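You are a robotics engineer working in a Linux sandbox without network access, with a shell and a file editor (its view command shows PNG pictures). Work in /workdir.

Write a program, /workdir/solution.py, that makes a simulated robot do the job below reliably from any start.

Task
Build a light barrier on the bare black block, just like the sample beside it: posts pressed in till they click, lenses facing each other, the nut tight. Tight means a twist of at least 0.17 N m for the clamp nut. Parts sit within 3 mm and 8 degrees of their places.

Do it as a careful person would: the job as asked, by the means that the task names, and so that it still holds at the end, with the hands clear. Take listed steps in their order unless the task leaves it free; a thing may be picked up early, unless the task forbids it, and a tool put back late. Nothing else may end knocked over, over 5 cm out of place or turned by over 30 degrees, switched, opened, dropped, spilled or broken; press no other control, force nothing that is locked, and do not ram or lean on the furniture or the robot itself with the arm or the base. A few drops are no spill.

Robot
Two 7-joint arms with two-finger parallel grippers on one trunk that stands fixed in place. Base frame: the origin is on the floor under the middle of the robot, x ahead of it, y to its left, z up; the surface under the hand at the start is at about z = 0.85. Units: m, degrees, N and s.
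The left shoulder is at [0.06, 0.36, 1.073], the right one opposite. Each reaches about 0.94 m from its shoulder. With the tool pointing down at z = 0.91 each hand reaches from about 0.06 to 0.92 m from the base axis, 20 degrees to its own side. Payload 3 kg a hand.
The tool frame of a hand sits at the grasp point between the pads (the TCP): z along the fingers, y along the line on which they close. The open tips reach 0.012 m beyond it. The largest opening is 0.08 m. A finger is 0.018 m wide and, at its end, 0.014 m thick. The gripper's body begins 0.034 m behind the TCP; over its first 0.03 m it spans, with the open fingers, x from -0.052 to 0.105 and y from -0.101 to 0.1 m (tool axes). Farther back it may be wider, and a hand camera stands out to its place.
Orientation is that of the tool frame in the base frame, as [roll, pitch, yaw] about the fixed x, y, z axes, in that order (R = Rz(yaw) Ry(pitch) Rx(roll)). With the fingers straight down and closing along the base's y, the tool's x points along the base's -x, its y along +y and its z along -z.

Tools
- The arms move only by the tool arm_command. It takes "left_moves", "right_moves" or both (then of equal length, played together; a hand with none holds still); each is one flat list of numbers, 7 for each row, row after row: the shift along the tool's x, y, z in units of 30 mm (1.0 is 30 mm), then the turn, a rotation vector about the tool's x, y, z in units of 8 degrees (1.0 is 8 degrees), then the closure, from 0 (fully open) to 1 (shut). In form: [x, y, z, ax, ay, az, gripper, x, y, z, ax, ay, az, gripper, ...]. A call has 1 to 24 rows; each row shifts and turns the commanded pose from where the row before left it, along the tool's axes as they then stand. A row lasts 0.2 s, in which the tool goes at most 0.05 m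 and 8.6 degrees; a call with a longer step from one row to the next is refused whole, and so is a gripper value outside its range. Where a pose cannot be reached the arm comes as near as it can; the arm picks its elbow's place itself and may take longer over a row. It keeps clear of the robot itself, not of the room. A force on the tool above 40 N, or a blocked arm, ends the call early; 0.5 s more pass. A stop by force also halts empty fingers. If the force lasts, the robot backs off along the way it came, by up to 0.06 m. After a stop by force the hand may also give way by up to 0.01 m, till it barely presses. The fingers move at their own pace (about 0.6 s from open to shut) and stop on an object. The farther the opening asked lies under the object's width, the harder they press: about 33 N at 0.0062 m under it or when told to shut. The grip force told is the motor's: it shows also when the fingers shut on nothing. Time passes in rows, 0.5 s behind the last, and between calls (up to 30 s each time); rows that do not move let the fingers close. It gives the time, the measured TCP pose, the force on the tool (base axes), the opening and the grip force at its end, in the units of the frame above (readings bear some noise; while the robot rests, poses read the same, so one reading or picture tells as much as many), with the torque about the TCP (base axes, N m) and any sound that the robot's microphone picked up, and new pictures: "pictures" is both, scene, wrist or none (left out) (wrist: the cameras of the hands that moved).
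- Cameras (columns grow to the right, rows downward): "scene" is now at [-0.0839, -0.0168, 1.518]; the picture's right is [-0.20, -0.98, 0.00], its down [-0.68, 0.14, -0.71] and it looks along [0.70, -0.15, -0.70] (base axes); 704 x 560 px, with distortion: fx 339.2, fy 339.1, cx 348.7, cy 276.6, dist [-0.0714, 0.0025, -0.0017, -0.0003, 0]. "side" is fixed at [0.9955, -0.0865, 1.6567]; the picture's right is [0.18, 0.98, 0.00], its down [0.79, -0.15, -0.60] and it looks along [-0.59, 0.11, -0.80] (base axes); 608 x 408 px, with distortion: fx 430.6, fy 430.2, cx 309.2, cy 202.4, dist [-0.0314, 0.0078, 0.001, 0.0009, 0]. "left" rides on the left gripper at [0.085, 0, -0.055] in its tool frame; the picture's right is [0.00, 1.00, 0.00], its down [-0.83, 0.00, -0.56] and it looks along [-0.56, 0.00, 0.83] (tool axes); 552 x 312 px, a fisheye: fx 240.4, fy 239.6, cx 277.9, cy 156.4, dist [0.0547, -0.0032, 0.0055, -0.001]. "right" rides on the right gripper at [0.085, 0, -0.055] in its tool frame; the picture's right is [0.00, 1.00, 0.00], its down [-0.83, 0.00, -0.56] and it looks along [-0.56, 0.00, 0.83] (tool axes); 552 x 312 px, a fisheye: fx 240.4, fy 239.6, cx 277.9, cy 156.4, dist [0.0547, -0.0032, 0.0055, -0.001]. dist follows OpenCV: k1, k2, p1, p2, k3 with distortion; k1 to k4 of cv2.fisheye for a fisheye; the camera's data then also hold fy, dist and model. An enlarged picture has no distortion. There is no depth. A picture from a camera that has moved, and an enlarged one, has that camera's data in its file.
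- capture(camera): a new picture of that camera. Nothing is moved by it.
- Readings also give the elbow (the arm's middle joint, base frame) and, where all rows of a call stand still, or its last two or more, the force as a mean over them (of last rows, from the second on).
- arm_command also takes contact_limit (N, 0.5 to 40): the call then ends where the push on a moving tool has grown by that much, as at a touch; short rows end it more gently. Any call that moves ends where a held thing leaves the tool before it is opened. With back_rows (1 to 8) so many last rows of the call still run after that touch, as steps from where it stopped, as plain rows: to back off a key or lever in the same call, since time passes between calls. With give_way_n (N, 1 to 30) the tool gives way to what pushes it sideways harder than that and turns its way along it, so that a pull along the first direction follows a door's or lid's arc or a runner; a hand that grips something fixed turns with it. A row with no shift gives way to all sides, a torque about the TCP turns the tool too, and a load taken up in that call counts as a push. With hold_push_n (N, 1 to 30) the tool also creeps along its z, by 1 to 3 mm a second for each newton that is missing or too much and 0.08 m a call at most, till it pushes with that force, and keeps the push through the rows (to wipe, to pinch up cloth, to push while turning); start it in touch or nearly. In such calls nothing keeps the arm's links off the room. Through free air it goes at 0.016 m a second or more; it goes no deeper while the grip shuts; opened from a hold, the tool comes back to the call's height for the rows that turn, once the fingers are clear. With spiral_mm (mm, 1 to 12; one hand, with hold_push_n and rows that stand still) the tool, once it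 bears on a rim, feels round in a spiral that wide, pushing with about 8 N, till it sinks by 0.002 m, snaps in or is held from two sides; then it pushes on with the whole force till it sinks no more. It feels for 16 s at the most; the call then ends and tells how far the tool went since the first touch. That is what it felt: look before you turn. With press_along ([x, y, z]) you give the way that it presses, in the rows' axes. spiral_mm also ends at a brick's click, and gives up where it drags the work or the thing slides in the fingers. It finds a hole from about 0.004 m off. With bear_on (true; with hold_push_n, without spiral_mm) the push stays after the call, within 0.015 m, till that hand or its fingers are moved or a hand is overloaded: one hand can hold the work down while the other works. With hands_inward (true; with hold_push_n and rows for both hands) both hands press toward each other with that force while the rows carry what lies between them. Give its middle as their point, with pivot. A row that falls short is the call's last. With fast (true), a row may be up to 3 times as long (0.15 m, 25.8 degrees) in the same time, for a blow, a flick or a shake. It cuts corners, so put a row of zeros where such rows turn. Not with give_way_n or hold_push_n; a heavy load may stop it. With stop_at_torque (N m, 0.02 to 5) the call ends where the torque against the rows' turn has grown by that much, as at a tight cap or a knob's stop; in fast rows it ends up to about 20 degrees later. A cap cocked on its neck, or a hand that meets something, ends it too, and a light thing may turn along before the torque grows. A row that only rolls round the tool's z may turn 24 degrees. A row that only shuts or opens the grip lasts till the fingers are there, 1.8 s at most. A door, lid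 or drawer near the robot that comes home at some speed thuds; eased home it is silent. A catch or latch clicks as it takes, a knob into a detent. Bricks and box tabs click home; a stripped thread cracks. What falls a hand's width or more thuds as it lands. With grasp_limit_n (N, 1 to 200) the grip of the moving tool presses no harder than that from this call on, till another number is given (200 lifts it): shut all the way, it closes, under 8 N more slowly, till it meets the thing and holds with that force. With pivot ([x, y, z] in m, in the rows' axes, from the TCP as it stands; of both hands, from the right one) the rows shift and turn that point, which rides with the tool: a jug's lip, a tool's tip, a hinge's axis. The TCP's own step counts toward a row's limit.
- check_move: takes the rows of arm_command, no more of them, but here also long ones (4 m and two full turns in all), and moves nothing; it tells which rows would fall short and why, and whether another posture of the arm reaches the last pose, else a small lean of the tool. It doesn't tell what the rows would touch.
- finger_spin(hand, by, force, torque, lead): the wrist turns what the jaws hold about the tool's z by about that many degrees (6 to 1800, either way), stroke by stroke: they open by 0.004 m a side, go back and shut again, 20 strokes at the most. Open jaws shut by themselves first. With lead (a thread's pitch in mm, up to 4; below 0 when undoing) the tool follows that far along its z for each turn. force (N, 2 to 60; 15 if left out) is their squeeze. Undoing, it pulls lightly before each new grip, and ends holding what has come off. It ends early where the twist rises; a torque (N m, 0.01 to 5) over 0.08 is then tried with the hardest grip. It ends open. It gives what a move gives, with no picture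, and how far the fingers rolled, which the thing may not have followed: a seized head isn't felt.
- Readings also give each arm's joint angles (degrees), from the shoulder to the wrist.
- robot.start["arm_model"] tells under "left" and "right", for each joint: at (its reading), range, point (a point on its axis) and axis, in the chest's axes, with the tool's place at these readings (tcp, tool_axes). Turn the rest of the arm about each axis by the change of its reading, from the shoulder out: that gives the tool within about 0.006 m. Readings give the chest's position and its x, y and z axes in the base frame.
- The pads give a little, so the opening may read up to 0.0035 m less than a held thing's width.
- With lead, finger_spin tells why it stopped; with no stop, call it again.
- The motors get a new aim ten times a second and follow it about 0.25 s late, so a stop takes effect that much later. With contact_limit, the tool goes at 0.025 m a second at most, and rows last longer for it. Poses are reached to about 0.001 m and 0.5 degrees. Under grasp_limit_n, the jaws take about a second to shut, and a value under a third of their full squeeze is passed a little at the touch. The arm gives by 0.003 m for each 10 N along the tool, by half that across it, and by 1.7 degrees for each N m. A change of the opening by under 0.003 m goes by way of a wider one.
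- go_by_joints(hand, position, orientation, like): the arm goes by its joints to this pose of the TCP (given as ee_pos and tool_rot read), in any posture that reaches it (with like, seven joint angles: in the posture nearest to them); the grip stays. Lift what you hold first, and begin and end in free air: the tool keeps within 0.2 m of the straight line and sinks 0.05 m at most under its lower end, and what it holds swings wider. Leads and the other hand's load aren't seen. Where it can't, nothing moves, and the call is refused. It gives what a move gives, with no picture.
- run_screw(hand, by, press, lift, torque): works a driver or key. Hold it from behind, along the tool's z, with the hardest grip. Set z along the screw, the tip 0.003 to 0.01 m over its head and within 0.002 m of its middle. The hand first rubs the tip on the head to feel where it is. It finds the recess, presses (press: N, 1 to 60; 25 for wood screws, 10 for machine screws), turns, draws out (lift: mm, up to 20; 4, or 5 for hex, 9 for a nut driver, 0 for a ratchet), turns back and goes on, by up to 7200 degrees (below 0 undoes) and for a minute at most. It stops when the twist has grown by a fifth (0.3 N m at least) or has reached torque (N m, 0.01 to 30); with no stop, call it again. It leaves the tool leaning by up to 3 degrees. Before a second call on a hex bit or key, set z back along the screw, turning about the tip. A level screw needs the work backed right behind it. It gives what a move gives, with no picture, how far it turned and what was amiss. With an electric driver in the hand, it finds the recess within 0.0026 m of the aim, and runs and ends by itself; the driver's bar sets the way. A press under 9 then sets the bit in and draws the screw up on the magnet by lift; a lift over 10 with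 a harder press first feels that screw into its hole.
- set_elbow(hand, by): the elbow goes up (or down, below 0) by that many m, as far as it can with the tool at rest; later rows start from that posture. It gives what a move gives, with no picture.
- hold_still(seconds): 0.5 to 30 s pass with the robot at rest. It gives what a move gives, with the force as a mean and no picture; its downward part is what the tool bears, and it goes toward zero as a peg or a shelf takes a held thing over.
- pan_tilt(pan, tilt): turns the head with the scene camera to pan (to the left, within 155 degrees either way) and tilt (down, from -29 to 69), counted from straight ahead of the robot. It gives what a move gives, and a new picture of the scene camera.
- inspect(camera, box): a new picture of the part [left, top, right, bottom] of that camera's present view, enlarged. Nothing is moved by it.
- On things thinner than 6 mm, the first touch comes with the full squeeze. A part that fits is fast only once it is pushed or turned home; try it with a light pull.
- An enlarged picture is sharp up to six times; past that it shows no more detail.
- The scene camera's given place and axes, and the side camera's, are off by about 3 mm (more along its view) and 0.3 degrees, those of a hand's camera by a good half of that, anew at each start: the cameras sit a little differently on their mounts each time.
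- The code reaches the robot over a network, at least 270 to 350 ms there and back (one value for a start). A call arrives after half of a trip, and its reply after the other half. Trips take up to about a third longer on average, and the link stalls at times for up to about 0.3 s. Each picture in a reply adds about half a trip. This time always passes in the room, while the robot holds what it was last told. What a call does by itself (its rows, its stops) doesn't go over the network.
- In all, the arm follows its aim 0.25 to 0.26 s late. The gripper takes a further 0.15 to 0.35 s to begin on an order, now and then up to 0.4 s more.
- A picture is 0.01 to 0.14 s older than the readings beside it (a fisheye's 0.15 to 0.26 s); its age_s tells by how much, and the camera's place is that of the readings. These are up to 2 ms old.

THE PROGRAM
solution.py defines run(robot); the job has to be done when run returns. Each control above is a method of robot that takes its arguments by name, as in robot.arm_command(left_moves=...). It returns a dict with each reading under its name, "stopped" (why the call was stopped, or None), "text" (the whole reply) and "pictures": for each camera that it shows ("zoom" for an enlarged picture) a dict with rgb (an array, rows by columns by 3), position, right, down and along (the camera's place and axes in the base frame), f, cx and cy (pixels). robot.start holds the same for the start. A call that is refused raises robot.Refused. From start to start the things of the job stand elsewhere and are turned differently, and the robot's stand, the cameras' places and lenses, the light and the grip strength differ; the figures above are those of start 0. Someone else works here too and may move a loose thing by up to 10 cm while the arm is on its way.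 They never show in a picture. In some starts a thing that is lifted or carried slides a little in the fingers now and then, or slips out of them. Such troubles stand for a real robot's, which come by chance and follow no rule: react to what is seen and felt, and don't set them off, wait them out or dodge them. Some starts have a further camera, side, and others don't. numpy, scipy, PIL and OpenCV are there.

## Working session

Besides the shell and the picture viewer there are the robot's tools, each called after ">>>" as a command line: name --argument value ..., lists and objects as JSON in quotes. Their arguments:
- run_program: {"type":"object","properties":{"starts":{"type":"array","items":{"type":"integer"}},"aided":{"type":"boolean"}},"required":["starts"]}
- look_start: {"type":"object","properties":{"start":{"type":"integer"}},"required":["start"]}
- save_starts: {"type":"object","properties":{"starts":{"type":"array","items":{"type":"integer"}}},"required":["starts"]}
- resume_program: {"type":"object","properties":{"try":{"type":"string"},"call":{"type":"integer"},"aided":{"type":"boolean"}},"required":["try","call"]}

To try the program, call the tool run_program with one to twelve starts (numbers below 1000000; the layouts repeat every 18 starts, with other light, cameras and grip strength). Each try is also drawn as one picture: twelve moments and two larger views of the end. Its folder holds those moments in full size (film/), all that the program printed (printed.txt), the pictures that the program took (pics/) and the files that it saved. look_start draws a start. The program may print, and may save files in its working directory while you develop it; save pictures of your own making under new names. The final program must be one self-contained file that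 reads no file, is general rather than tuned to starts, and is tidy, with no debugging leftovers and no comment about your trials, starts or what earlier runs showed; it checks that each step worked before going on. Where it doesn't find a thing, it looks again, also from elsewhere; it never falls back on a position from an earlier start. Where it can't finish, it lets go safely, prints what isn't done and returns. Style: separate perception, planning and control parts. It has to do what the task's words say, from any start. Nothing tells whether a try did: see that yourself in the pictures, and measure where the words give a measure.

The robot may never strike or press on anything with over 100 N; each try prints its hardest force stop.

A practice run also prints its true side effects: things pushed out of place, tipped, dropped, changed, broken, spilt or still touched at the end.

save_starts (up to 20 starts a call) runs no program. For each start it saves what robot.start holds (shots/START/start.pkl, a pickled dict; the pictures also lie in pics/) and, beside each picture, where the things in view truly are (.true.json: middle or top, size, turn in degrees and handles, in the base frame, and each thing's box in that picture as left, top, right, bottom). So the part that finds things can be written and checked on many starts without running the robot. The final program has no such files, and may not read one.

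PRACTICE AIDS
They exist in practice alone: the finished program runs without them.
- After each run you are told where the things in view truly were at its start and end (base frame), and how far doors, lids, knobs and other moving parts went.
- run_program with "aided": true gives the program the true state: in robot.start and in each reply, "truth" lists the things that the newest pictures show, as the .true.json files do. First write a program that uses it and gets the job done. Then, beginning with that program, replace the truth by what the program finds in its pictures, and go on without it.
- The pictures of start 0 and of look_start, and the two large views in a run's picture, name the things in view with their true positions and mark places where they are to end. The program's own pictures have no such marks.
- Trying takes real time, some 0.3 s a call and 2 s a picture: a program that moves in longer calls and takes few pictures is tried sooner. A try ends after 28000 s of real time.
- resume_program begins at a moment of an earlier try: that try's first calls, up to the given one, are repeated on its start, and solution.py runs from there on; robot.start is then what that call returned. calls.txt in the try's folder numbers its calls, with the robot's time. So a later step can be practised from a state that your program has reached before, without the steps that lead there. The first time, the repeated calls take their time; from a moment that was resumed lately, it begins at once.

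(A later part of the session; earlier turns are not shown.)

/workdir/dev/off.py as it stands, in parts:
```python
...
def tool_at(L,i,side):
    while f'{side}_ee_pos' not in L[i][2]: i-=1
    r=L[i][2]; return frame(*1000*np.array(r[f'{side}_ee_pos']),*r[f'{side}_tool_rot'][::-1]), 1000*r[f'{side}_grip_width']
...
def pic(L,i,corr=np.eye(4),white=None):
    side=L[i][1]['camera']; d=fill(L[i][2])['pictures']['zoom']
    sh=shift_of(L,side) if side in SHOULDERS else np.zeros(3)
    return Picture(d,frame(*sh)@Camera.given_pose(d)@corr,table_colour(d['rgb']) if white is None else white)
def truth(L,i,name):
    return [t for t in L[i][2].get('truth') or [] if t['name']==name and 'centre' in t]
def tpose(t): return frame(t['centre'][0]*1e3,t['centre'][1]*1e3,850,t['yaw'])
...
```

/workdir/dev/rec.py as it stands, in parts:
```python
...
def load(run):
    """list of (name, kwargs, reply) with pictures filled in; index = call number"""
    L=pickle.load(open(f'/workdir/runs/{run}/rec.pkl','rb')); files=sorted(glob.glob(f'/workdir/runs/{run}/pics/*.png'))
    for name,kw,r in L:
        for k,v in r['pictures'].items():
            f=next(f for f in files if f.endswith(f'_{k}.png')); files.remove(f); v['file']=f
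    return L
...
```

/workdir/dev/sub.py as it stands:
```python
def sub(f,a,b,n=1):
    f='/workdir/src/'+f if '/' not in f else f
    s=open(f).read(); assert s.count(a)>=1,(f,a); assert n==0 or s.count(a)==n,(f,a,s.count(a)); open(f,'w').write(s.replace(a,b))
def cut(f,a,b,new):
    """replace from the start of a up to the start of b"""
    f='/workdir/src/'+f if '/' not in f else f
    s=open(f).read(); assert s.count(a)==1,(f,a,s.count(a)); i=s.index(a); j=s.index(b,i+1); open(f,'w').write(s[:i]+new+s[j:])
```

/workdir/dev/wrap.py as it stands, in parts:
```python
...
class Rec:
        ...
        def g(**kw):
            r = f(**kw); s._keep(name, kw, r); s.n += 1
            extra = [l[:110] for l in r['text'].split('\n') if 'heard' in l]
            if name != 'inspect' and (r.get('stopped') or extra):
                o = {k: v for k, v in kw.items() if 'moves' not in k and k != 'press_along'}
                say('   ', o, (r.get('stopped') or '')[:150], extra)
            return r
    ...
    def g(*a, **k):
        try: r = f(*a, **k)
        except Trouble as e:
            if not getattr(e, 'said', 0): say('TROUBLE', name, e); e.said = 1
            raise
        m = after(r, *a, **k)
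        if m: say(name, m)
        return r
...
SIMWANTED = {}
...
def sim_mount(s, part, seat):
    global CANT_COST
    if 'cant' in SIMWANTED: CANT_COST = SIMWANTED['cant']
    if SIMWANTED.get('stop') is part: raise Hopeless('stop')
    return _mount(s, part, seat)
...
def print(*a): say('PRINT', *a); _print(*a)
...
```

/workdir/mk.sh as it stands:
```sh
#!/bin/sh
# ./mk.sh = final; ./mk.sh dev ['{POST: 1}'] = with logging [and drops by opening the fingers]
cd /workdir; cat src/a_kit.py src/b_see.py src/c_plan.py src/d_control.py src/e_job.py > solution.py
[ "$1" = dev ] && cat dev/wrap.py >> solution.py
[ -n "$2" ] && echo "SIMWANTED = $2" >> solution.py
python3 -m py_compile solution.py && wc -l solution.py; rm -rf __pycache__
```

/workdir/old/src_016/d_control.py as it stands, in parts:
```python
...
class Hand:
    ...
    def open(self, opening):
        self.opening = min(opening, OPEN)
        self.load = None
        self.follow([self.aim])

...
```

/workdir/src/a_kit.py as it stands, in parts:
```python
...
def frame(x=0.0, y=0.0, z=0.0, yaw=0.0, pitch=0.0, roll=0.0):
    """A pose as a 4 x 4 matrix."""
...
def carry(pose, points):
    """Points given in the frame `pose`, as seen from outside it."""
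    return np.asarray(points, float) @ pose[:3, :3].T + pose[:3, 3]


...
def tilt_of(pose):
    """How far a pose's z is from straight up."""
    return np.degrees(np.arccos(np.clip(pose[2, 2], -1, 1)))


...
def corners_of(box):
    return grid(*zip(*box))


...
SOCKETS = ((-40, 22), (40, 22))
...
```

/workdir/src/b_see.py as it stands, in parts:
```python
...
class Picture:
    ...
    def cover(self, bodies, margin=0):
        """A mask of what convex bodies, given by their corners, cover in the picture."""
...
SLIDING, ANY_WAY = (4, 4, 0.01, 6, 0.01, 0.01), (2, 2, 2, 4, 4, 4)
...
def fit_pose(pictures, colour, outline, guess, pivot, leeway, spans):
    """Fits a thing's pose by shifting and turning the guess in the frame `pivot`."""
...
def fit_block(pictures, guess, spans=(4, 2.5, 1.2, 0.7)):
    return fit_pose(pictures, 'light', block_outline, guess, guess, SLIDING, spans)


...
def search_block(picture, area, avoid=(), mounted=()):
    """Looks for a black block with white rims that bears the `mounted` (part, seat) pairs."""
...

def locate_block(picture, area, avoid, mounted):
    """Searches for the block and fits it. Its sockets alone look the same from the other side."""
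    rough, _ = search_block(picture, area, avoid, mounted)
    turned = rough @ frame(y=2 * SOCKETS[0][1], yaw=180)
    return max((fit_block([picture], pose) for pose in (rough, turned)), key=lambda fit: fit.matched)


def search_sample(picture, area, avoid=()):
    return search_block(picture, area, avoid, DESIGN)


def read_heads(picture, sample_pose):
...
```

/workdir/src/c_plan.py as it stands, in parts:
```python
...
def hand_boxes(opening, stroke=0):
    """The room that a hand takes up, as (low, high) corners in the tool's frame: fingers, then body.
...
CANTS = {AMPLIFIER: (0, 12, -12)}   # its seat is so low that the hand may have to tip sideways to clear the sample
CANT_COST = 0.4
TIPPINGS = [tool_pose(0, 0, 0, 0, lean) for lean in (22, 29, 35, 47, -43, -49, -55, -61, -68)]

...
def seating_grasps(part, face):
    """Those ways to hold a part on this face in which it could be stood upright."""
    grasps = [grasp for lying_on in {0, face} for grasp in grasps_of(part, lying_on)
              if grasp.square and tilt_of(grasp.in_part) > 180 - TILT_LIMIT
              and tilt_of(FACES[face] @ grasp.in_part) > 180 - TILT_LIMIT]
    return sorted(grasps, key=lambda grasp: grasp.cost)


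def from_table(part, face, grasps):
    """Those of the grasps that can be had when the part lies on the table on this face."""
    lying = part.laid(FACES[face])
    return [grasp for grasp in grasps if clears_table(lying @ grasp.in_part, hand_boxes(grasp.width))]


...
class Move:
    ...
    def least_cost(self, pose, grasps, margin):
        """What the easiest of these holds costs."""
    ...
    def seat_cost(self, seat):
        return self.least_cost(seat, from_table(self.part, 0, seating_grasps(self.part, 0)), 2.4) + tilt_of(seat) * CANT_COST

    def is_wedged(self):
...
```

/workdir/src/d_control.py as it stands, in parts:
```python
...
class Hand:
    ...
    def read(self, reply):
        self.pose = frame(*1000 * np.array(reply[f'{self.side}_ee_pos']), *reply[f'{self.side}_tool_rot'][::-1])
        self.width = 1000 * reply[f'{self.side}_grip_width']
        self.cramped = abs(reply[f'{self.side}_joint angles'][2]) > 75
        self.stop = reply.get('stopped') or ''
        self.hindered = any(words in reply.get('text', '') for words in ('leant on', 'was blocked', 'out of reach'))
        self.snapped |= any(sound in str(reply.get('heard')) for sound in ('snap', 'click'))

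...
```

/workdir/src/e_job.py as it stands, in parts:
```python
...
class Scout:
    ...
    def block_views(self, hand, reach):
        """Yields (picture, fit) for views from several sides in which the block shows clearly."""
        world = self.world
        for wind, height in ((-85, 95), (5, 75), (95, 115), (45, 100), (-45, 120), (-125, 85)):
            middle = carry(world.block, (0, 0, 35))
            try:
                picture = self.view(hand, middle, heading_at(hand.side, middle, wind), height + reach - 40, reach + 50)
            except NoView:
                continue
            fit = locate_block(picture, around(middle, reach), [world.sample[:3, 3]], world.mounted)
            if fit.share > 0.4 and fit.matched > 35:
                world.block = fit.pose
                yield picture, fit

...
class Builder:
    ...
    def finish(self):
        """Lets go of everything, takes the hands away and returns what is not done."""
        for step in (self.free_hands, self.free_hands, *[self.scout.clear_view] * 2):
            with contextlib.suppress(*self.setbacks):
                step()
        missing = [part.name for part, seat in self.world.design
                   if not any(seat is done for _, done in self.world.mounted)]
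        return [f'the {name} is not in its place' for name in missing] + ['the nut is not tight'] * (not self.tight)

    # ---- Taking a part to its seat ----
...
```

```bash
cd /workdir && for f in runs/0{19,20,22,24,30,31}_*/log.txt; do if grep "locate_block" $f | grep -q " 0\.[0-3][0-9] n"; then echo $f; grep "locate_block\|camera_mount" $f | cut -c1-120; fi; done | head -120; sed -n '/^def fit_block/,/^def fit_holder/p' src/b_see.py; sed -n '/^def fit_outline/,/^def /p' src/b_see.py
```

```text
runs/022_start8/log.txt
  20.3 #9 locate_block [ 0.1  0.5 -0.  -2.3 -0.   0. ] 0.63 n97 err [0.5 1.2 0. ] -0.3
  23.5 #11 locate_block [ 0.3 -1.  -0.  -2.  -0.  -0. ] 0.60 n93 err [ 1.9 -0.6  0. ] -0.0
  28.3 #13 locate_block [-0.3 -1.7 -0.   3.  -0.   0. ] 0.16 n24 err [41.3 32.4  0. ] -165.0
  31.0 #15 locate_block [ 0.  -1.2 -0.   3.1 -0.  -0. ] 0.48 n74 err [-0.1 -2.2  0. ] 0.1
  31.0 #15 fit_camera_mount [ 1.7  0.7 -1.9  0.1  0.4 -0.5] 0.97
  44.5 #19 locate_block [-0.8 -0.3  0.  -1.8 -0.  -0. ] 0.50 n77 err [-2.2 -0.8  0. ] 0.2
  48.5 #21 locate_block [-0.3  0.5  0.   3.2 -0.  -0. ] 0.47 n72 err [ 0.1 -1.4  0. ] 0.2
  52.5 #23 locate_block [1.  1.2 0.  3.2 0.  0. ] 0.64 n99 err [0.7 0.3 0. ] 0.2
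  52.5 #23 fit_camera_mount [-0.3 -1.6  1.7  1.1  1.5 -0.1] 0.96
runs/024_start0/log.txt
  21.0 #9 locate_block [-1.6 -0.3  0.  -1.  -0.  -0. ] 0.48 n74 err [-1.   0.3  0. ] -0.0
  25.2 #11 locate_block [-1.2 -1.7  0.  -0.8  0.  -0. ] 0.39 n60 err [0.6 1.4 0. ] 0.2
  30.5 #13 locate_block [ 0.4  0.2  0.  -0.7  0.   0. ] 0.55 n85 err [ 0.9 -1.1  0. ] 0.3
  34.8 #15 locate_block [ 1.7 -0.9  0.  -1.1  0.  -0. ] 0.44 n68 err [1.  0.4 0. ] -0.1
  34.8 #15 fit_camera_mount [ 0.2 -0.9  2.2 -0.   0.2  1.1] 0.94
  47.0 #19 locate_block [-0.3 -0.6 -0.  -1.2  0.   0. ] 0.77 n118 err [-0.9 -0.4  0. ] -0.2
  51.1 #21 locate_block [-1.4  1.2 -0.  -1.2  0.  -0. ] 0.94 n144 err [-0.  -1.2  0. ] -0.2
  55.4 #23 locate_block [ 1.1  0.3 -0.  -1.2 -0.  -0. ] 0.94 n145 err [ 1.4 -0.2  0. ] -0.2
  55.4 #23 fit_camera_mount [ 0.4 -0.7 -1.6 -1.5 -0.3  0.1] 0.95
runs/024_start8/log.txt
  20.7 #9 locate_block [-0.1  0.3 -0.  -2.2 -0.   0. ] 0.63 n97 err [0.2 1.2 0. ] -0.2
  24.2 #11 locate_block [ 0.4 -0.7 -0.  -2.  -0.  -0. ] 0.55 n85 err [ 1.9 -0.5  0. ] 0.0
  29.1 #13 locate_block [-0.1  0.3  0.   1.1  0.  -0. ] 0.18 n27 err [39.7 31.2  0. ] -166.9
  31.8 #15 locate_block [-0.2 -1.  -0.   3.3  0.  -0. ] 0.58 n90 err [-0.1 -1.9  0. ] 0.3
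  31.8 #15 fit_camera_mount [ 1.7  0.6 -2.1 -0.1  0.3 -0.2] 0.95
  44.9 #19 locate_block [-0.6 -0.2  0.  -1.7 -0.  -0. ] 0.53 n81 err [-2. -1.  0.] 0.3
  48.9 #21 locate_block [-0.6  0.4  0.   3.3 -0.  -0. ] 0.55 n84 err [ 0.  -1.3  0. ] 0.3
  53.1 #23 locate_block [0.7 1.5 0.  3.3 0.  0. ] 0.61 n94 err [0.7 0.8 0. ] 0.3
  53.1 #23 fit_camera_mount [-0.  -1.4  1.7  0.   0.   0.6] 0.96
runs/030_start135/log.txt
  42.9 #19 locate_block [ 1.8  0.4 -0.  -0.6 -0.   0. ] 0.87 n134 err [0.5 2.  0. ] -0.6
  47.8 #21 locate_block [ 0.6 -1.3 -0.  -2.1 -0.  -0. ] 0.15 n23 err [17.  11.6  0. ] -1.1
  51.3 #23 locate_block [-1.4 -0.8 -0.  -1.   0.  -0. ] 0.91 n117 err [ 0.8 -1.7  0. ] -0.0
  54.7 #25 locate_block [-1.9  1.8 -0.  -1.1 -0.  -0. ] 0.90 n139 err [ 1.7 -1.2  0. ] -0.1
  54.7 #25 fit_camera_mount [12.5 13.4  8.6  0.2  4.  -3.8] 0.35
  68.2 #29 locate_block [ 0.4  0.9 -0.  -1.5 -0.   0. ] 0.60 n92 err [1.6 1.1 0. ] -0.5
  72.6 #31 locate_block [-1.8 -0.7 -0.  -1.2  0.  -0. ] 0.44 n68 err [-1.2  0.8  0. ] -0.2
  77.1 #33 locate_block [ 0.5  0.  -0.  -1.3  0.  -0. ] 0.61 n94 err [ 0.  -1.6  0. ] -0.3
  77.1 #33 fit_camera_mount [ 1.2  1.2 -1.7 -0.3 -0.2 -0.3] 0.97
runs/030_start137/log.txt
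  42.9 #19 locate_block [ 2.4 -0.8 -0.   3.7  0.  -0. ] 0.62 n96 err [-0.  -1.6  0. ] -0.3
  47.1 #21 locate_block [-0.3 -0.1 -0.  -1.2  0.   0. ] 0.64 n99 err [-0.7  0.3  0. ] -0.2
  51.3 #23 locate_block [-1.2  0.8 -0.  -0.8 -0.   0. ] 0.80 n123 err [1.6 0.9 0. ] 0.2
  51.3 #23 fit_camera_mount [-1.3 -0.2 -2.2  0.  -0.4  0.6] 0.92
  64.2 #27 locate_block [-1.   0.5  0.  -0.7 -0.   0. ] 0.51 n79 err [0.4 0.6 0. ] 0.3
  69.3 #29 locate_block [ 0.2 -1.6  0.  -0.6  0.   0. ] 0.29 n45 err [ 0.2 -2.1  0. ] 0.4
  73.0 #31 locate_block [-0.3  1.6  0.  -0.3  0.  -0. ] 0.54 n83 err [ 1.5 -1.9  0. ] 0.7
  76.4 #33 locate_block [ 0.2 -0.6  0.  -0.3  0.  -0. ] 0.45 n70 err [ 0.8 -2.3  0. ] 0.7
  76.4 #33 fit_camera_mount [ 1.4 -0.4  3.5 -0.   0.4  0.5] 0.97
runs/030_start149/log.txt
  44.7 #19 locate_block [-0.8 -0.5 -0.  -1.7 -0.   0. ] 0.87 n134 err [1.1 0.3 0. ] -0.7
  50.2 #21 locate_block [-1.3  1.5 -0.  -1.2  0.  -0. ] 0.51 n79 err [ 0.4 -1.7  0. ] -0.2
  53.8 #23 locate_block [-0.8  0.8 -0.  -1.6  0.  -0. ] 0.79 n122 err [-0.5 -1.6  0. ] -0.6
  53.8 #23 fit_camera_mount [ 1.   0.3 -1.2  0.   0.  -1.3] 0.97
  67.7 #27 locate_block [ 0.5 -1.6 -0.  -1.5  0.   0. ] 0.32 n50 err [ 1.4 -0.   0. ] -0.5
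  72.4 #29 locate_block [ 0.6  0.  -0.  -1.4  0.  -0. ] 0.34 n53 err [-0.3  1.   0. ] -0.4
  76.8 #31 locate_block [-0.8  0.9 -0.  -0.8  0.  -0. ] 0.40 n62 err [-0.5 -0.4  0. ] 0.2
  80.1 #33 locate_block [-0.4  1.3 -0.  -1.5  0.  -0. ] 0.34 n53 err [-0.7 -0.3  0. ] -0.5
  84.6 #35 locate_block [-1.5  0.6 -0.  -1.5  0.   0. ] 0.34 n53 err [1.  0.1 0. ] -0.5
  88.8 #37 locate_block [-0.6  1.  -0.  -0.3 -0.   0. ] 0.44 n67 err [ 1.8 -0.3  0. ] 0.7
runs/030_start177/log.txt
  42.3 #19 locate_block [ 0.2 -0.6  0.  -2.4  0.  -0. ] 0.47 n72 err [-0.2 -0.6  0. ] 0.6
  47.8 #21 locate_block [0.8 2.8 0.  2.7 0.  0. ] 0.35 n54 err [1.2 0.  0. ] 0.7
  51.0 #23 locate_block [-1.7  0.2  0.   2.8 -0.   0. ] 0.45 n69 err [ 0.6 -0.4  0. ] 0.8
  54.5 #25 locate_block [0.4 1.9 0.  2.7 0.  0. ] 0.36 n55 err [ 1.1 -0.2  0. ] 0.7
  59.0 #27 locate_block [-0.4  1.   0.   2.4  0.  -0. ] 0.36 n56 err [-0.  -0.4  0. ] 0.4
  63.2 #29 locate_block [ 0.5  0.   0.   1.9  0.  -0. ] 0.60 n93 err [ 0.  -1.7  0. ] -0.1
  63.2 #29 fit_camera_mount [-0.1 -0.5  3.1  0.2  0.3  1.5] 0.96
  79.7 #34 locate_block [ 1.   0.  -0.  -2.2 -0.   0. ] 0.56 n87 err [0.4 0.7 0. ] 0.8
  84.2 #36 locate_block [-0.3 -0.5 -0.  -2.7  0.   0. ] 0.45 n70 err [-1.2 -0.5  0. ] 0.3
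  88.6 #38 locate_block [-0.6  0.2 -0.  -2.4  0.  -0. ] 0.55 n84 err [ 0.5 -1.   0. ] 0.6
  88.6 #38 fit_camera_mount [ 1.5  0.8 -2.5 -1.1 -1.3  0.7] 0.93
runs/031_start0/log.txt
  36.4 #19 locate_block [-1.8 -0.4  0.  -1.  -0.  -0. ] 0.46 n71 err [-1.   0.5  0. ] 0.0
  40.6 #21 locate_block [-0.2  0.5 -0.   0.6 -0.  -0. ] 0.12 n17 err [ 72.  -71.6   0. ] 158.6
  45.9 #23 locate_block [-1.2 -0.9  0.  -3.   0.   0. ] 0.57 n70 err [ 0.  -0.3  0. ] -0.0
  50.2 #25 locate_block [ 2.1  0.3  0.   1.9  0.  -0. ] 0.45 n70 err [0.5 0.2 0. ] -0.1
  50.2 #25 fit_camera_mount [-6.  -6.  -1.5  0.1 -1.9  1.8] 0.38
  62.8 #29 locate_block [ 0.4 -0.6 -0.   1.6  0.   0. ] 0.84 n130 err [-1.3 -0.5  0. ] -0.4
  67.0 #31 locate_block [ 0.2 -0.6 -0.   1.7  0.  -0. ] 0.79 n122 err [ 0.2 -1.2  0. ] -0.3
  71.5 #33 locate_block [ 1.4 -0.3 -0.   1.5 -0.   0. ] 0.95 n147 err [0.9 0.3 0. ] -0.5
  71.5 #33 fit_camera_mount [-0.  -0.8 -1.5  0.3  0.5  0.2] 0.94
def fit_block(pictures, guess, spans=(4, 2.5, 1.2, 0.7)):
    return fit_pose(pictures, 'light', block_outline, guess, guess, SLIDING, spans)


def fit_holder(picture, guess):
def fit_outline(pictures, colour, outline, seen_as, leeway, spans, hints=None):
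    """Finds the values for which `outline`, at the poses seen_as(values, picture), meets the edges.

    `leeway` is how far each value is expected to lie from zero; `spans` are the distances over
    which edges are sought, round by round. With `hints`, a pose for each picture, the first round
    seeks them there.
    """
    leeway = np.array(leeway, float)
    values = np.zeros(len(leeway))
    for span in spans:
        matches, in_view = [], 0
        for index, picture in enumerate(pictures):
            seen = inv(picture.camera) @ hints[index] if hints else seen_as(values, picture)
            points, directions = outline(seen)
            edges, normals, visible, found = find_edges(
                picture, colour, carry(seen, points), directions @ seen[:3, :3].T, span)
            matches.append((picture, points[found], edges[found], normals[found]))
            in_view += visible.sum()

        def misses(trial):
            gaps = []
            for picture, points, edges, normals in matches:
                placed = carry(seen_as(trial, picture), points)
                gaps.append(((picture.pixels(placed) - edges) * normals).sum(1) * placed[:, 2] / picture.focal)
            return np.concatenate(gaps)

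        gaps = misses(values)
        slopes = np.stack([(misses(values + 0.01 * step) - gaps) / 0.01 for step in np.diag(leeway)], 1)
        change = np.zeros(len(leeway))
        for softness in np.array([3, 2, 1.5, 1, 1, 1]) * max(0.12 * span, 0.12):
            weighted = slopes.T / (1 + ((gaps + slopes @ change) / softness) ** 2) / 0.5 ** 2
            change = -np.linalg.solve(weighted @ slopes + np.eye(len(leeway)), weighted @ gaps + values / leeway)
        values, hints = values + change * leeway, None
    tolerance = max(0.4, 0.8 / pictures[0].focal * seen_as(values, pictures[0])[2, 3])
    matched = int((np.abs(misses(values)) < tolerance).sum())
    return Fit(values, matched, matched / max(in_view, 1))


# How far a fit may shift a thing along x, y and z, and turn it about z, y and x.
SLIDING, ANY_WAY = (4, 4, 0.01, 6, 0.01, 0.01), (2, 2, 2, 4, 4, 4)
SCREWING, BETWEEN_PADS = (0.2, 0.2, 4, 0.01, 0.01, 0.01), (2, 0.4, 2, 0.5, 4, 0.5)


def fit_pose(pictures, colour, outline, guess, pivot, leeway, spans):
```

```bash
cd /workdir/dev && sed -n '/^def fit_pose/,/^def fit_block/p' ../src/b_see.py; grep -n "class Fit" -B1 -A8 ../src/b_see.py; cat > t_cal.py <<'EOF'
from off import *
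runs=sys.argv[1:]
for run in runs:
    L=load(run); txt=open(f'/workdir/runs/{run}/log.txt').read()
    for i in [int(x) for x in re.findall(r'#(\d+) locate_block',txt)]:
        side=L[i][1]['camera']; p=pic(L,i); tool,wd=tool_at(L,i,side)
        p.hidden=p.cover([carry(tool,corners_of(b)) for b in hand_boxes(wd)[:4]],3)
        t=truth(L,i,'barrier block'); s=truth(L,0,'sample barrier'); out=[]
        if not t: continue
        T=tpose(t[0])
        for guess in (T@frame(1.5,-1.5,0,2),T@frame(y=44,yaw=180),T@frame(yaw=180),T@frame(26,0),T@frame(10,25,0,20)):
            f=fit_block([p],guess); g=fit_pose([p],'light',block_outline,f.pose,f.pose,ANY_WAY,(2.5,1.2,0.7))
            out.append(f'{f.share:.2f}>{g.share:.2f}')
        print(run,i,side,*out,flush=True)
EOF
(timeout 500 python3 t_cal.py 030_start149 030_start177 030_start137 031_start0 >/tmp/a & timeout 500 python3 t_cal.py 024_start8 024_start0 030_start135 031_start6 > /tmp/b; wait); cat /tmp/a /tmp/b
```

```text
def fit_pose(pictures, colour, outline, guess, pivot, leeway, spans):
    """Fits a thing's pose by shifting and turning the guess in the frame `pivot`."""
    local = inv(pivot) @ guess

    def pose(values):
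        return pivot @ frame(*values) @ local

    fit = fit_outline(pictures, colour, outline, lambda values, picture: inv(picture.camera) @ pose(values),
                      leeway, spans)
    fit.pose = pose(np.where(np.array(leeway) > 0.01, fit.values, 0))
    return fit


def fit_block(pictures, guess, spans=(4, 2.5, 1.2, 0.7)):
225-@dataclass
226:class Fit:
227-    values: np.ndarray
228-    matched: int            # outline points that lie on an edge
229-    share: float            # their share of those in view
230-    pose: np.ndarray = None
231-
232-
233-def fit_outline(pictures, colour, outline, seen_as, leeway, spans, hints=None):
234-    """Finds the values for which `outline`, at the poses seen_as(values, picture), meets the edges.
030_start149 19 right 0.87>0.97 0.41>0.50 0.08>0.09 0.19>0.20 0.03>0.05
030_start149 21 right 0.52>0.97 0.31>0.49 0.10>0.11 0.17>0.17 0.07>0.15
030_start149 23 right 0.79>0.97 0.44>0.51 0.08>0.14 0.18>0.23 0.12>0.12
030_start149 27 left 0.33>0.97 0.26>0.41 0.13>0.17 0.14>0.19 0.06>0.08
030_start149 29 left 0.31>0.95 0.25>0.44 0.10>0.10 0.15>0.20 0.11>0.14
030_start149 31 left 0.40>0.97 0.25>0.46 0.09>0.16 0.15>0.18 0.13>0.12
030_start149 33 left 0.35>0.97 0.21>0.43 0.07>0.12 0.27>0.25 0.12>0.13
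030_start149 35 left 0.35>0.97 0.27>0.56 0.14>0.15 0.18>0.24 0.07>0.07
030_start149 37 left 0.44>0.95 0.22>0.45 0.14>0.12 0.19>0.21 0.08>0.08
030_start177 19 right 0.47>0.95 0.31>0.48 0.07>0.10 0.14>0.18 0.10>0.10
030_start177 21 right 0.42>0.95 0.36>0.47 0.09>0.14 0.20>0.21 0.09>0.08
030_start177 23 right 0.44>0.97 0.36>0.49 0.09>0.13 0.12>0.23 0.09>0.12
030_start177 25 right 0.34>0.97 0.28>0.49 0.09>0.14 0.19>0.24 0.08>0.10
030_start177 27 right 0.38>0.96 0.35>0.47 0.08>0.08 0.12>0.18 0.06>0.08
030_start177 29 right 0.61>0.81 0.39>0.40 0.12>0.11 0.14>0.17 0.05>0.09
030_start177 34 left 0.45>0.96 0.34>0.57 0.10>0.13 0.21>0.21 0.08>0.10
030_start177 36 left 0.47>0.97 0.32>0.51 0.14>0.12 0.21>0.25 0.08>0.07
030_start177 38 left 0.55>0.97 0.32>0.47 0.11>0.12 0.19>0.27 0.09>0.10
030_start137 19 right 0.64>0.91 0.35>0.47 0.09>0.09 0.23>0.24 0.06>0.10
030_start137 21 right 0.65>0.92 0.37>0.48 0.12>0.10 0.23>0.23 0.08>0.08
030_start137 23 right 0.82>0.97 0.36>0.49 0.16>0.18 0.21>0.23 0.10>0.08
030_start137 27 left 0.51>0.94 0.40>0.42 0.12>0.10 0.12>0.25 0.08>0.08
030_start137 29 left 0.40>0.98 0.27>0.42 0.12>0.14 0.18>0.25 0.06>0.07
030_start137 31 left 0.53>0.97 0.40>0.55 0.14>0.19 0.18>0.20 0.07>0.07
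030_start137 33 left 0.41>0.97 0.29>0.45 0.11>0.14 0.21>0.27 0.05>0.05
031_start0 19 right 0.46>0.94 0.32>0.44 0.10>0.10 0.14>0.19 0.06>0.08
031_start0 21 right 0.37>0.90 0.21>0.42 0.13>0.15 0.13>0.20 0.05>0.09
031_start0 23 right 0.57>1.00 0.35>0.44 0.10>0.10 0.15>0.16 0.07>0.08
031_start0 25 right 0.45>0.97 0.33>0.45 0.10>0.10 0.14>0.23 0.06>0.08
031_start0 29 left 0.84>0.91 0.40>0.44 0.08>0.10 0.22>0.22 0.09>0.12
031_start0 31 left 0.79>0.94 0.40>0.43 0.10>0.10 0.20>0.22 0.14>0.11
031_start0 33 left 0.95>0.95 0.47>0.47 0.10>0.10 0.22>0.21 0.07>0.06
024_start8 9 right 0.64>0.97 0.41>0.52 0.11>0.14 0.22>0.23 0.05>0.08
024_start8 11 right 0.58>0.95 0.38>0.47 0.10>0.15 0.16>0.19 0.08>0.10
024_start8 13 right 0.51>0.97 0.36>0.49 0.08>0.08 0.18>0.26 0.11>0.10
024_start8 15 right 0.58>0.97 0.36>0.47 0.10>0.12 0.16>0.19 0.16>0.14
024_start8 19 left 0.52>0.97 0.31>0.43 0.11>0.14 0.14>0.16 0.06>0.07
024_start8 21 left 0.58>0.95 0.34>0.45 0.17>0.18 0.18>0.24 0.08>0.08
024_start8 23 left 0.60>0.97 0.32>0.44 0.12>0.14 0.19>0.22 0.16>0.15
024_start0 9 right 0.48>0.93 0.29>0.47 0.10>0.10 0.18>0.20 0.07>0.06
024_start0 11 right 0.39>0.97 0.29>0.45 0.10>0.11 0.11>0.16 0.04>0.05
024_start0 13 right 0.55>0.97 0.31>0.44 0.09>0.12 0.17>0.24 0.08>0.08
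024_start0 15 right 0.45>0.96 0.32>0.45 0.08>0.10 0.16>0.21 0.08>0.10
024_start0 19 left 0.77>0.90 0.45>0.54 0.12>0.12 0.31>0.33 0.10>0.08
024_start0 21 left 0.94>0.98 0.45>0.44 0.08>0.09 0.23>0.27 0.10>0.10
024_start0 23 left 0.94>0.97 0.38>0.48 0.10>0.16 0.21>0.25 0.06>0.10
030_start135 19 right 0.86>0.94 0.39>0.44 0.12>0.12 0.21>0.20 0.07>0.06
030_start135 21 right 0.72>1.00 0.31>0.52 0.10>0.13 0.15>0.23 0.07>0.07
030_start135 23 right 0.91>0.98 0.50>0.51 0.11>0.12 0.25>0.29 0.10>0.10
030_start135 25 right 0.90>0.94 0.42>0.48 0.11>0.14 0.20>0.25 0.08>0.10
030_start135 29 left 0.60>0.99 0.36>0.51 0.10>0.14 0.19>0.20 0.08>0.08
030_start135 31 left 0.44>0.97 0.36>0.47 0.09>0.10 0.21>0.29 0.08>0.08
030_start135 33 left 0.60>0.97 0.31>0.43 0.12>0.12 0.16>0.16 0.12>0.15
031_start6 19 right 0.18>0.18 0.16>0.20 0.21>0.22 0.90>0.93 0.07>0.08
031_start6 21 right 0.70>0.97 0.36>0.48 0.09>0.15 0.18>0.21 0.08>0.08
031_start6 23 right 0.79>0.97 0.42>0.52 0.09>0.10 0.21>0.25 0.11>0.11
031_start6 27 left 0.97>0.98 0.52>0.51 0.11>0.10 0.26>0.25 0.07>0.06
031_start6 29 left 0.89>0.94 0.43>0.45 0.09>0.10 0.19>0.21 0.10>0.10
031_start6 31 left 0.96>0.97 0.45>0.44 0.11>0.12 0.19>0.21 0.09>0.12
```

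```bash
cd /workdir && grep -h " fit_block" runs/0{24,30}_*/log.txt | awk '$1>100 {for(i=1;i<=NF;i++) if($i ~ /^n[0-9]+$/) print $(i-1), $i}' | sort -n | awk 'NR<=14 || NR%12==0' | paste -s; cd dev; python3 - <<'EOF'
from sub import *
cut('b_see.py','''def locate_block(picture, area, avoid, mounted):''','''def search_sample(''','''def locate_block(picture, area, avoid, mounted):
    """Searches for the block and fits it. The fit's score allows for a camera that is not yet calibrated."""
    rough, _ = search_block(picture, area, avoid, mounted)
    fits = []
    for guess in (rough, rough @ frame(y=2 * SOCKETS[0][1], yaw=180)):  # its sockets look the same from both sides
        pose = fit_block([picture], guess).pose
        fits.append(replace(fit_pose([picture], 'light', block_outline, pose, pose, ANY_WAY, (2.5, 1.2, 0.7)), pose=pose))
    return max(fits, key=lambda fit: fit.matched)


''')
sub('b_see.py','''        fits.append(replace(fit_pose([picture], 'light', block_outline, pose, pose, ANY_WAY, (2.5, 1.2, 0.7)), pose=pose))
''','''        free = fit_pose([picture], 'light', block_outline, pose, pose, ANY_WAY, (2.5, 1.2, 0.7))
        fits.append(replace(free, pose=pose))
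''')
sub('e_job.py','if fit.share > 0.4 and fit.matched > 35:','if fit.share > 0.58 and fit.matched > 35:')
EOF
```

```text
0.67 n72	0.71 n40	0.74 n40	0.75 n76	0.76 n39	0.80 n40	0.81 n43	0.82 n51	0.85 n51	0.86 n48	0.86 n88	0.87 n53	0.87 n58	0.87 n58	0.93 n51	0.95 n57	0.96 n75	0.98 n59	1.00 n46	1.00 n52	1.00 n53	1.00 n60	1.00 n66	1.00 n67	1.00 n74	1.00 n86
```

```bash
cd /workdir/dev && python3 - <<'EOF'
from sub import *
sub('c_plan.py','CANT_COST = 0.4\n','')
sub('c_plan.py','''        return self.least_cost(seat, from_table(self.part, 0, seating_grasps(self.part, 0)), 2.4) + tilt_of(seat) * CANT_COST
''','''        return self.least_cost(seat, from_table(self.part, 0, seating_grasps(self.part, 0)), 2.4) + tilt_of(seat) / 4
''')
sub('e_job.py','''        return [f'the {name} is not in its place' for name in missing] + ['the nut is not tight'] * (not self.tight)
''','''        return [f'mounting the {", ".join(missing)}'] * bool(missing) + ['tightening the nut'] * (not self.tight)
''')
s=open('wrap.py').read()
s=s.replace("    global CANT_COST\n    if 'cant' in SIMWANTED: CANT_COST = SIMWANTED['cant']\n","")
open('wrap.py','w').write(s)
EOF
cd ..; ./mk.sh dev; awk 'length>120' src/*.py; sed -n '/^class Move/,/def best_transfer/p;/def ways_out/,/def touches/p;/^def plan_step/,/^def plan_put/p' src/c_plan.py
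```

```text
2518 solution.py
class Move:
    """Works out how to take a part from where it lies towards its seat."""

    def __init__(self, part, source, seat, world, side_costs):
        self.part, self.source, self.world, self.side_costs = part, source, world, side_costs
        self.face = face_of(source)
        self.yaw = yaw_of(part.levelled(source) @ inv(FACES[self.face]))
        self.obstacles = world.obstacles(but=source)
        self.seat = min((canted(part, seat, angle) for angle in CANTS.get(part, (0,))), key=self.seat_cost)

    def cost_at(self, side, tool, width, margin, stroke=FINGER_ROOM):
        """How awkward a pose is, and all the more if it has failed before."""
        cost = awkwardness(side, tool, width, self.obstacles, margin, stroke)
        if cost < np.inf:
            cost += 4 * sum(apart(tool, other) < 15 and twist(tool, other) < 25 for other in self.world.mishaps) ** 2
        return cost

    def holds(self, pose, grasps, margin):
        """Yields (side, grasp, cost) for each way to have the fingers round the part at `pose`."""
        for grasp, (side, side_cost) in itertools.product(grasps, self.side_costs.items()):
            cost = side_cost + grasp.cost + self.cost_at(side, pose @ grasp.in_part, grasp.width, margin)
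            if cost < np.inf:
                yield side, grasp, cost

    def least_cost(self, pose, grasps, margin):
        """What the easiest of these holds costs."""
        least = np.inf
        for _, grasp, cost in self.holds(pose, grasps, margin):
            if grasp.cost >= least:
                break
            least = min(least, cost)
        return least

    def seat_cost(self, seat):
        return self.least_cost(seat, from_table(self.part, 0, seating_grasps(self.part, 0)), 2.4) + tilt_of(seat) / 4

    def is_wedged(self):
        """Whether the part is hard to get at where it lies."""
        return self.least_cost(self.source, grasps_of(self.part, self.face), 6) > 18

    def best_transfer(self, source, holds, targets, margin):
    def ways_out(self):
        """Yields (shift, cost) for the ways to slide the part, on its level, to where it can be grasped."""
        part, source = self.part, self.source
        grasps = [grasp for grasp in grasps_of(part, self.face) if not grasp.skew]
        grasps = grasps[::len(grasps) // 120 + 1]
        bottom = carry(source, part.hull)[:, 2].min()
        walls, core = self.obstacles[self.obstacles[:, 2] > bottom + 2.5], part.box[None] + [[1.5], [-1.5]]
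        table = cv2.convexHull(np.float32([*self.world.table_points(), part.middle(source)])[:, :2].copy())
        for direction in carry(frame(yaw=self.yaw), ring(0, 0, 0, 1, 16)):
            for length in range(4, 81, 4):
                target = frame(*length * direction) @ source
                borne = (cv2.pointPolygonTest(table, part.middle(target)[:2].tolist(), False) > 0 if bottom < TABLE + 20
                         else on_block(part.middle(target), self.world.block, 8))
                if not borne or gaps(walls, target, core).min() == 0:
                    break
                if length in (8, 16, 28, 44, 60, 80):
                    costs = [cost for *_, cost in itertools.islice(self.holds(target, grasps, 8), 8)]
                    if costs:
                        yield length * direction, length / 25 + min(costs)

    def touches(self):
def plan_step(part, sources, seat, world, side_costs):
    """The next transfer that brings a part from one of the sources towards its seat."""
    moves = [Move(part, source, seat, world, side_costs) for source in sources]
    best = cheapest(move.direct() for move in moves)
    if best is None or best.cost > 11:
        detour = cheapest(move.detour() for move in moves)
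        best = detour if best is None or detour and detour.cost + 2 < best.cost else best
    if best is None and all(move.seat_cost(move.seat) == np.inf for move in moves):
        raise Trouble(f'there is no room for a hand at the seat of the {part.name}')
    if best is None or best.cost > 30 and all(move.is_wedged() for move in moves):
        best = cheapest(move.drag() for move in moves) or best
    if best is None:
        raise Trouble(f'there is no way to take hold of the {part.name}')
    return best


def plan_put_down(side, tool, load, width, world):
```

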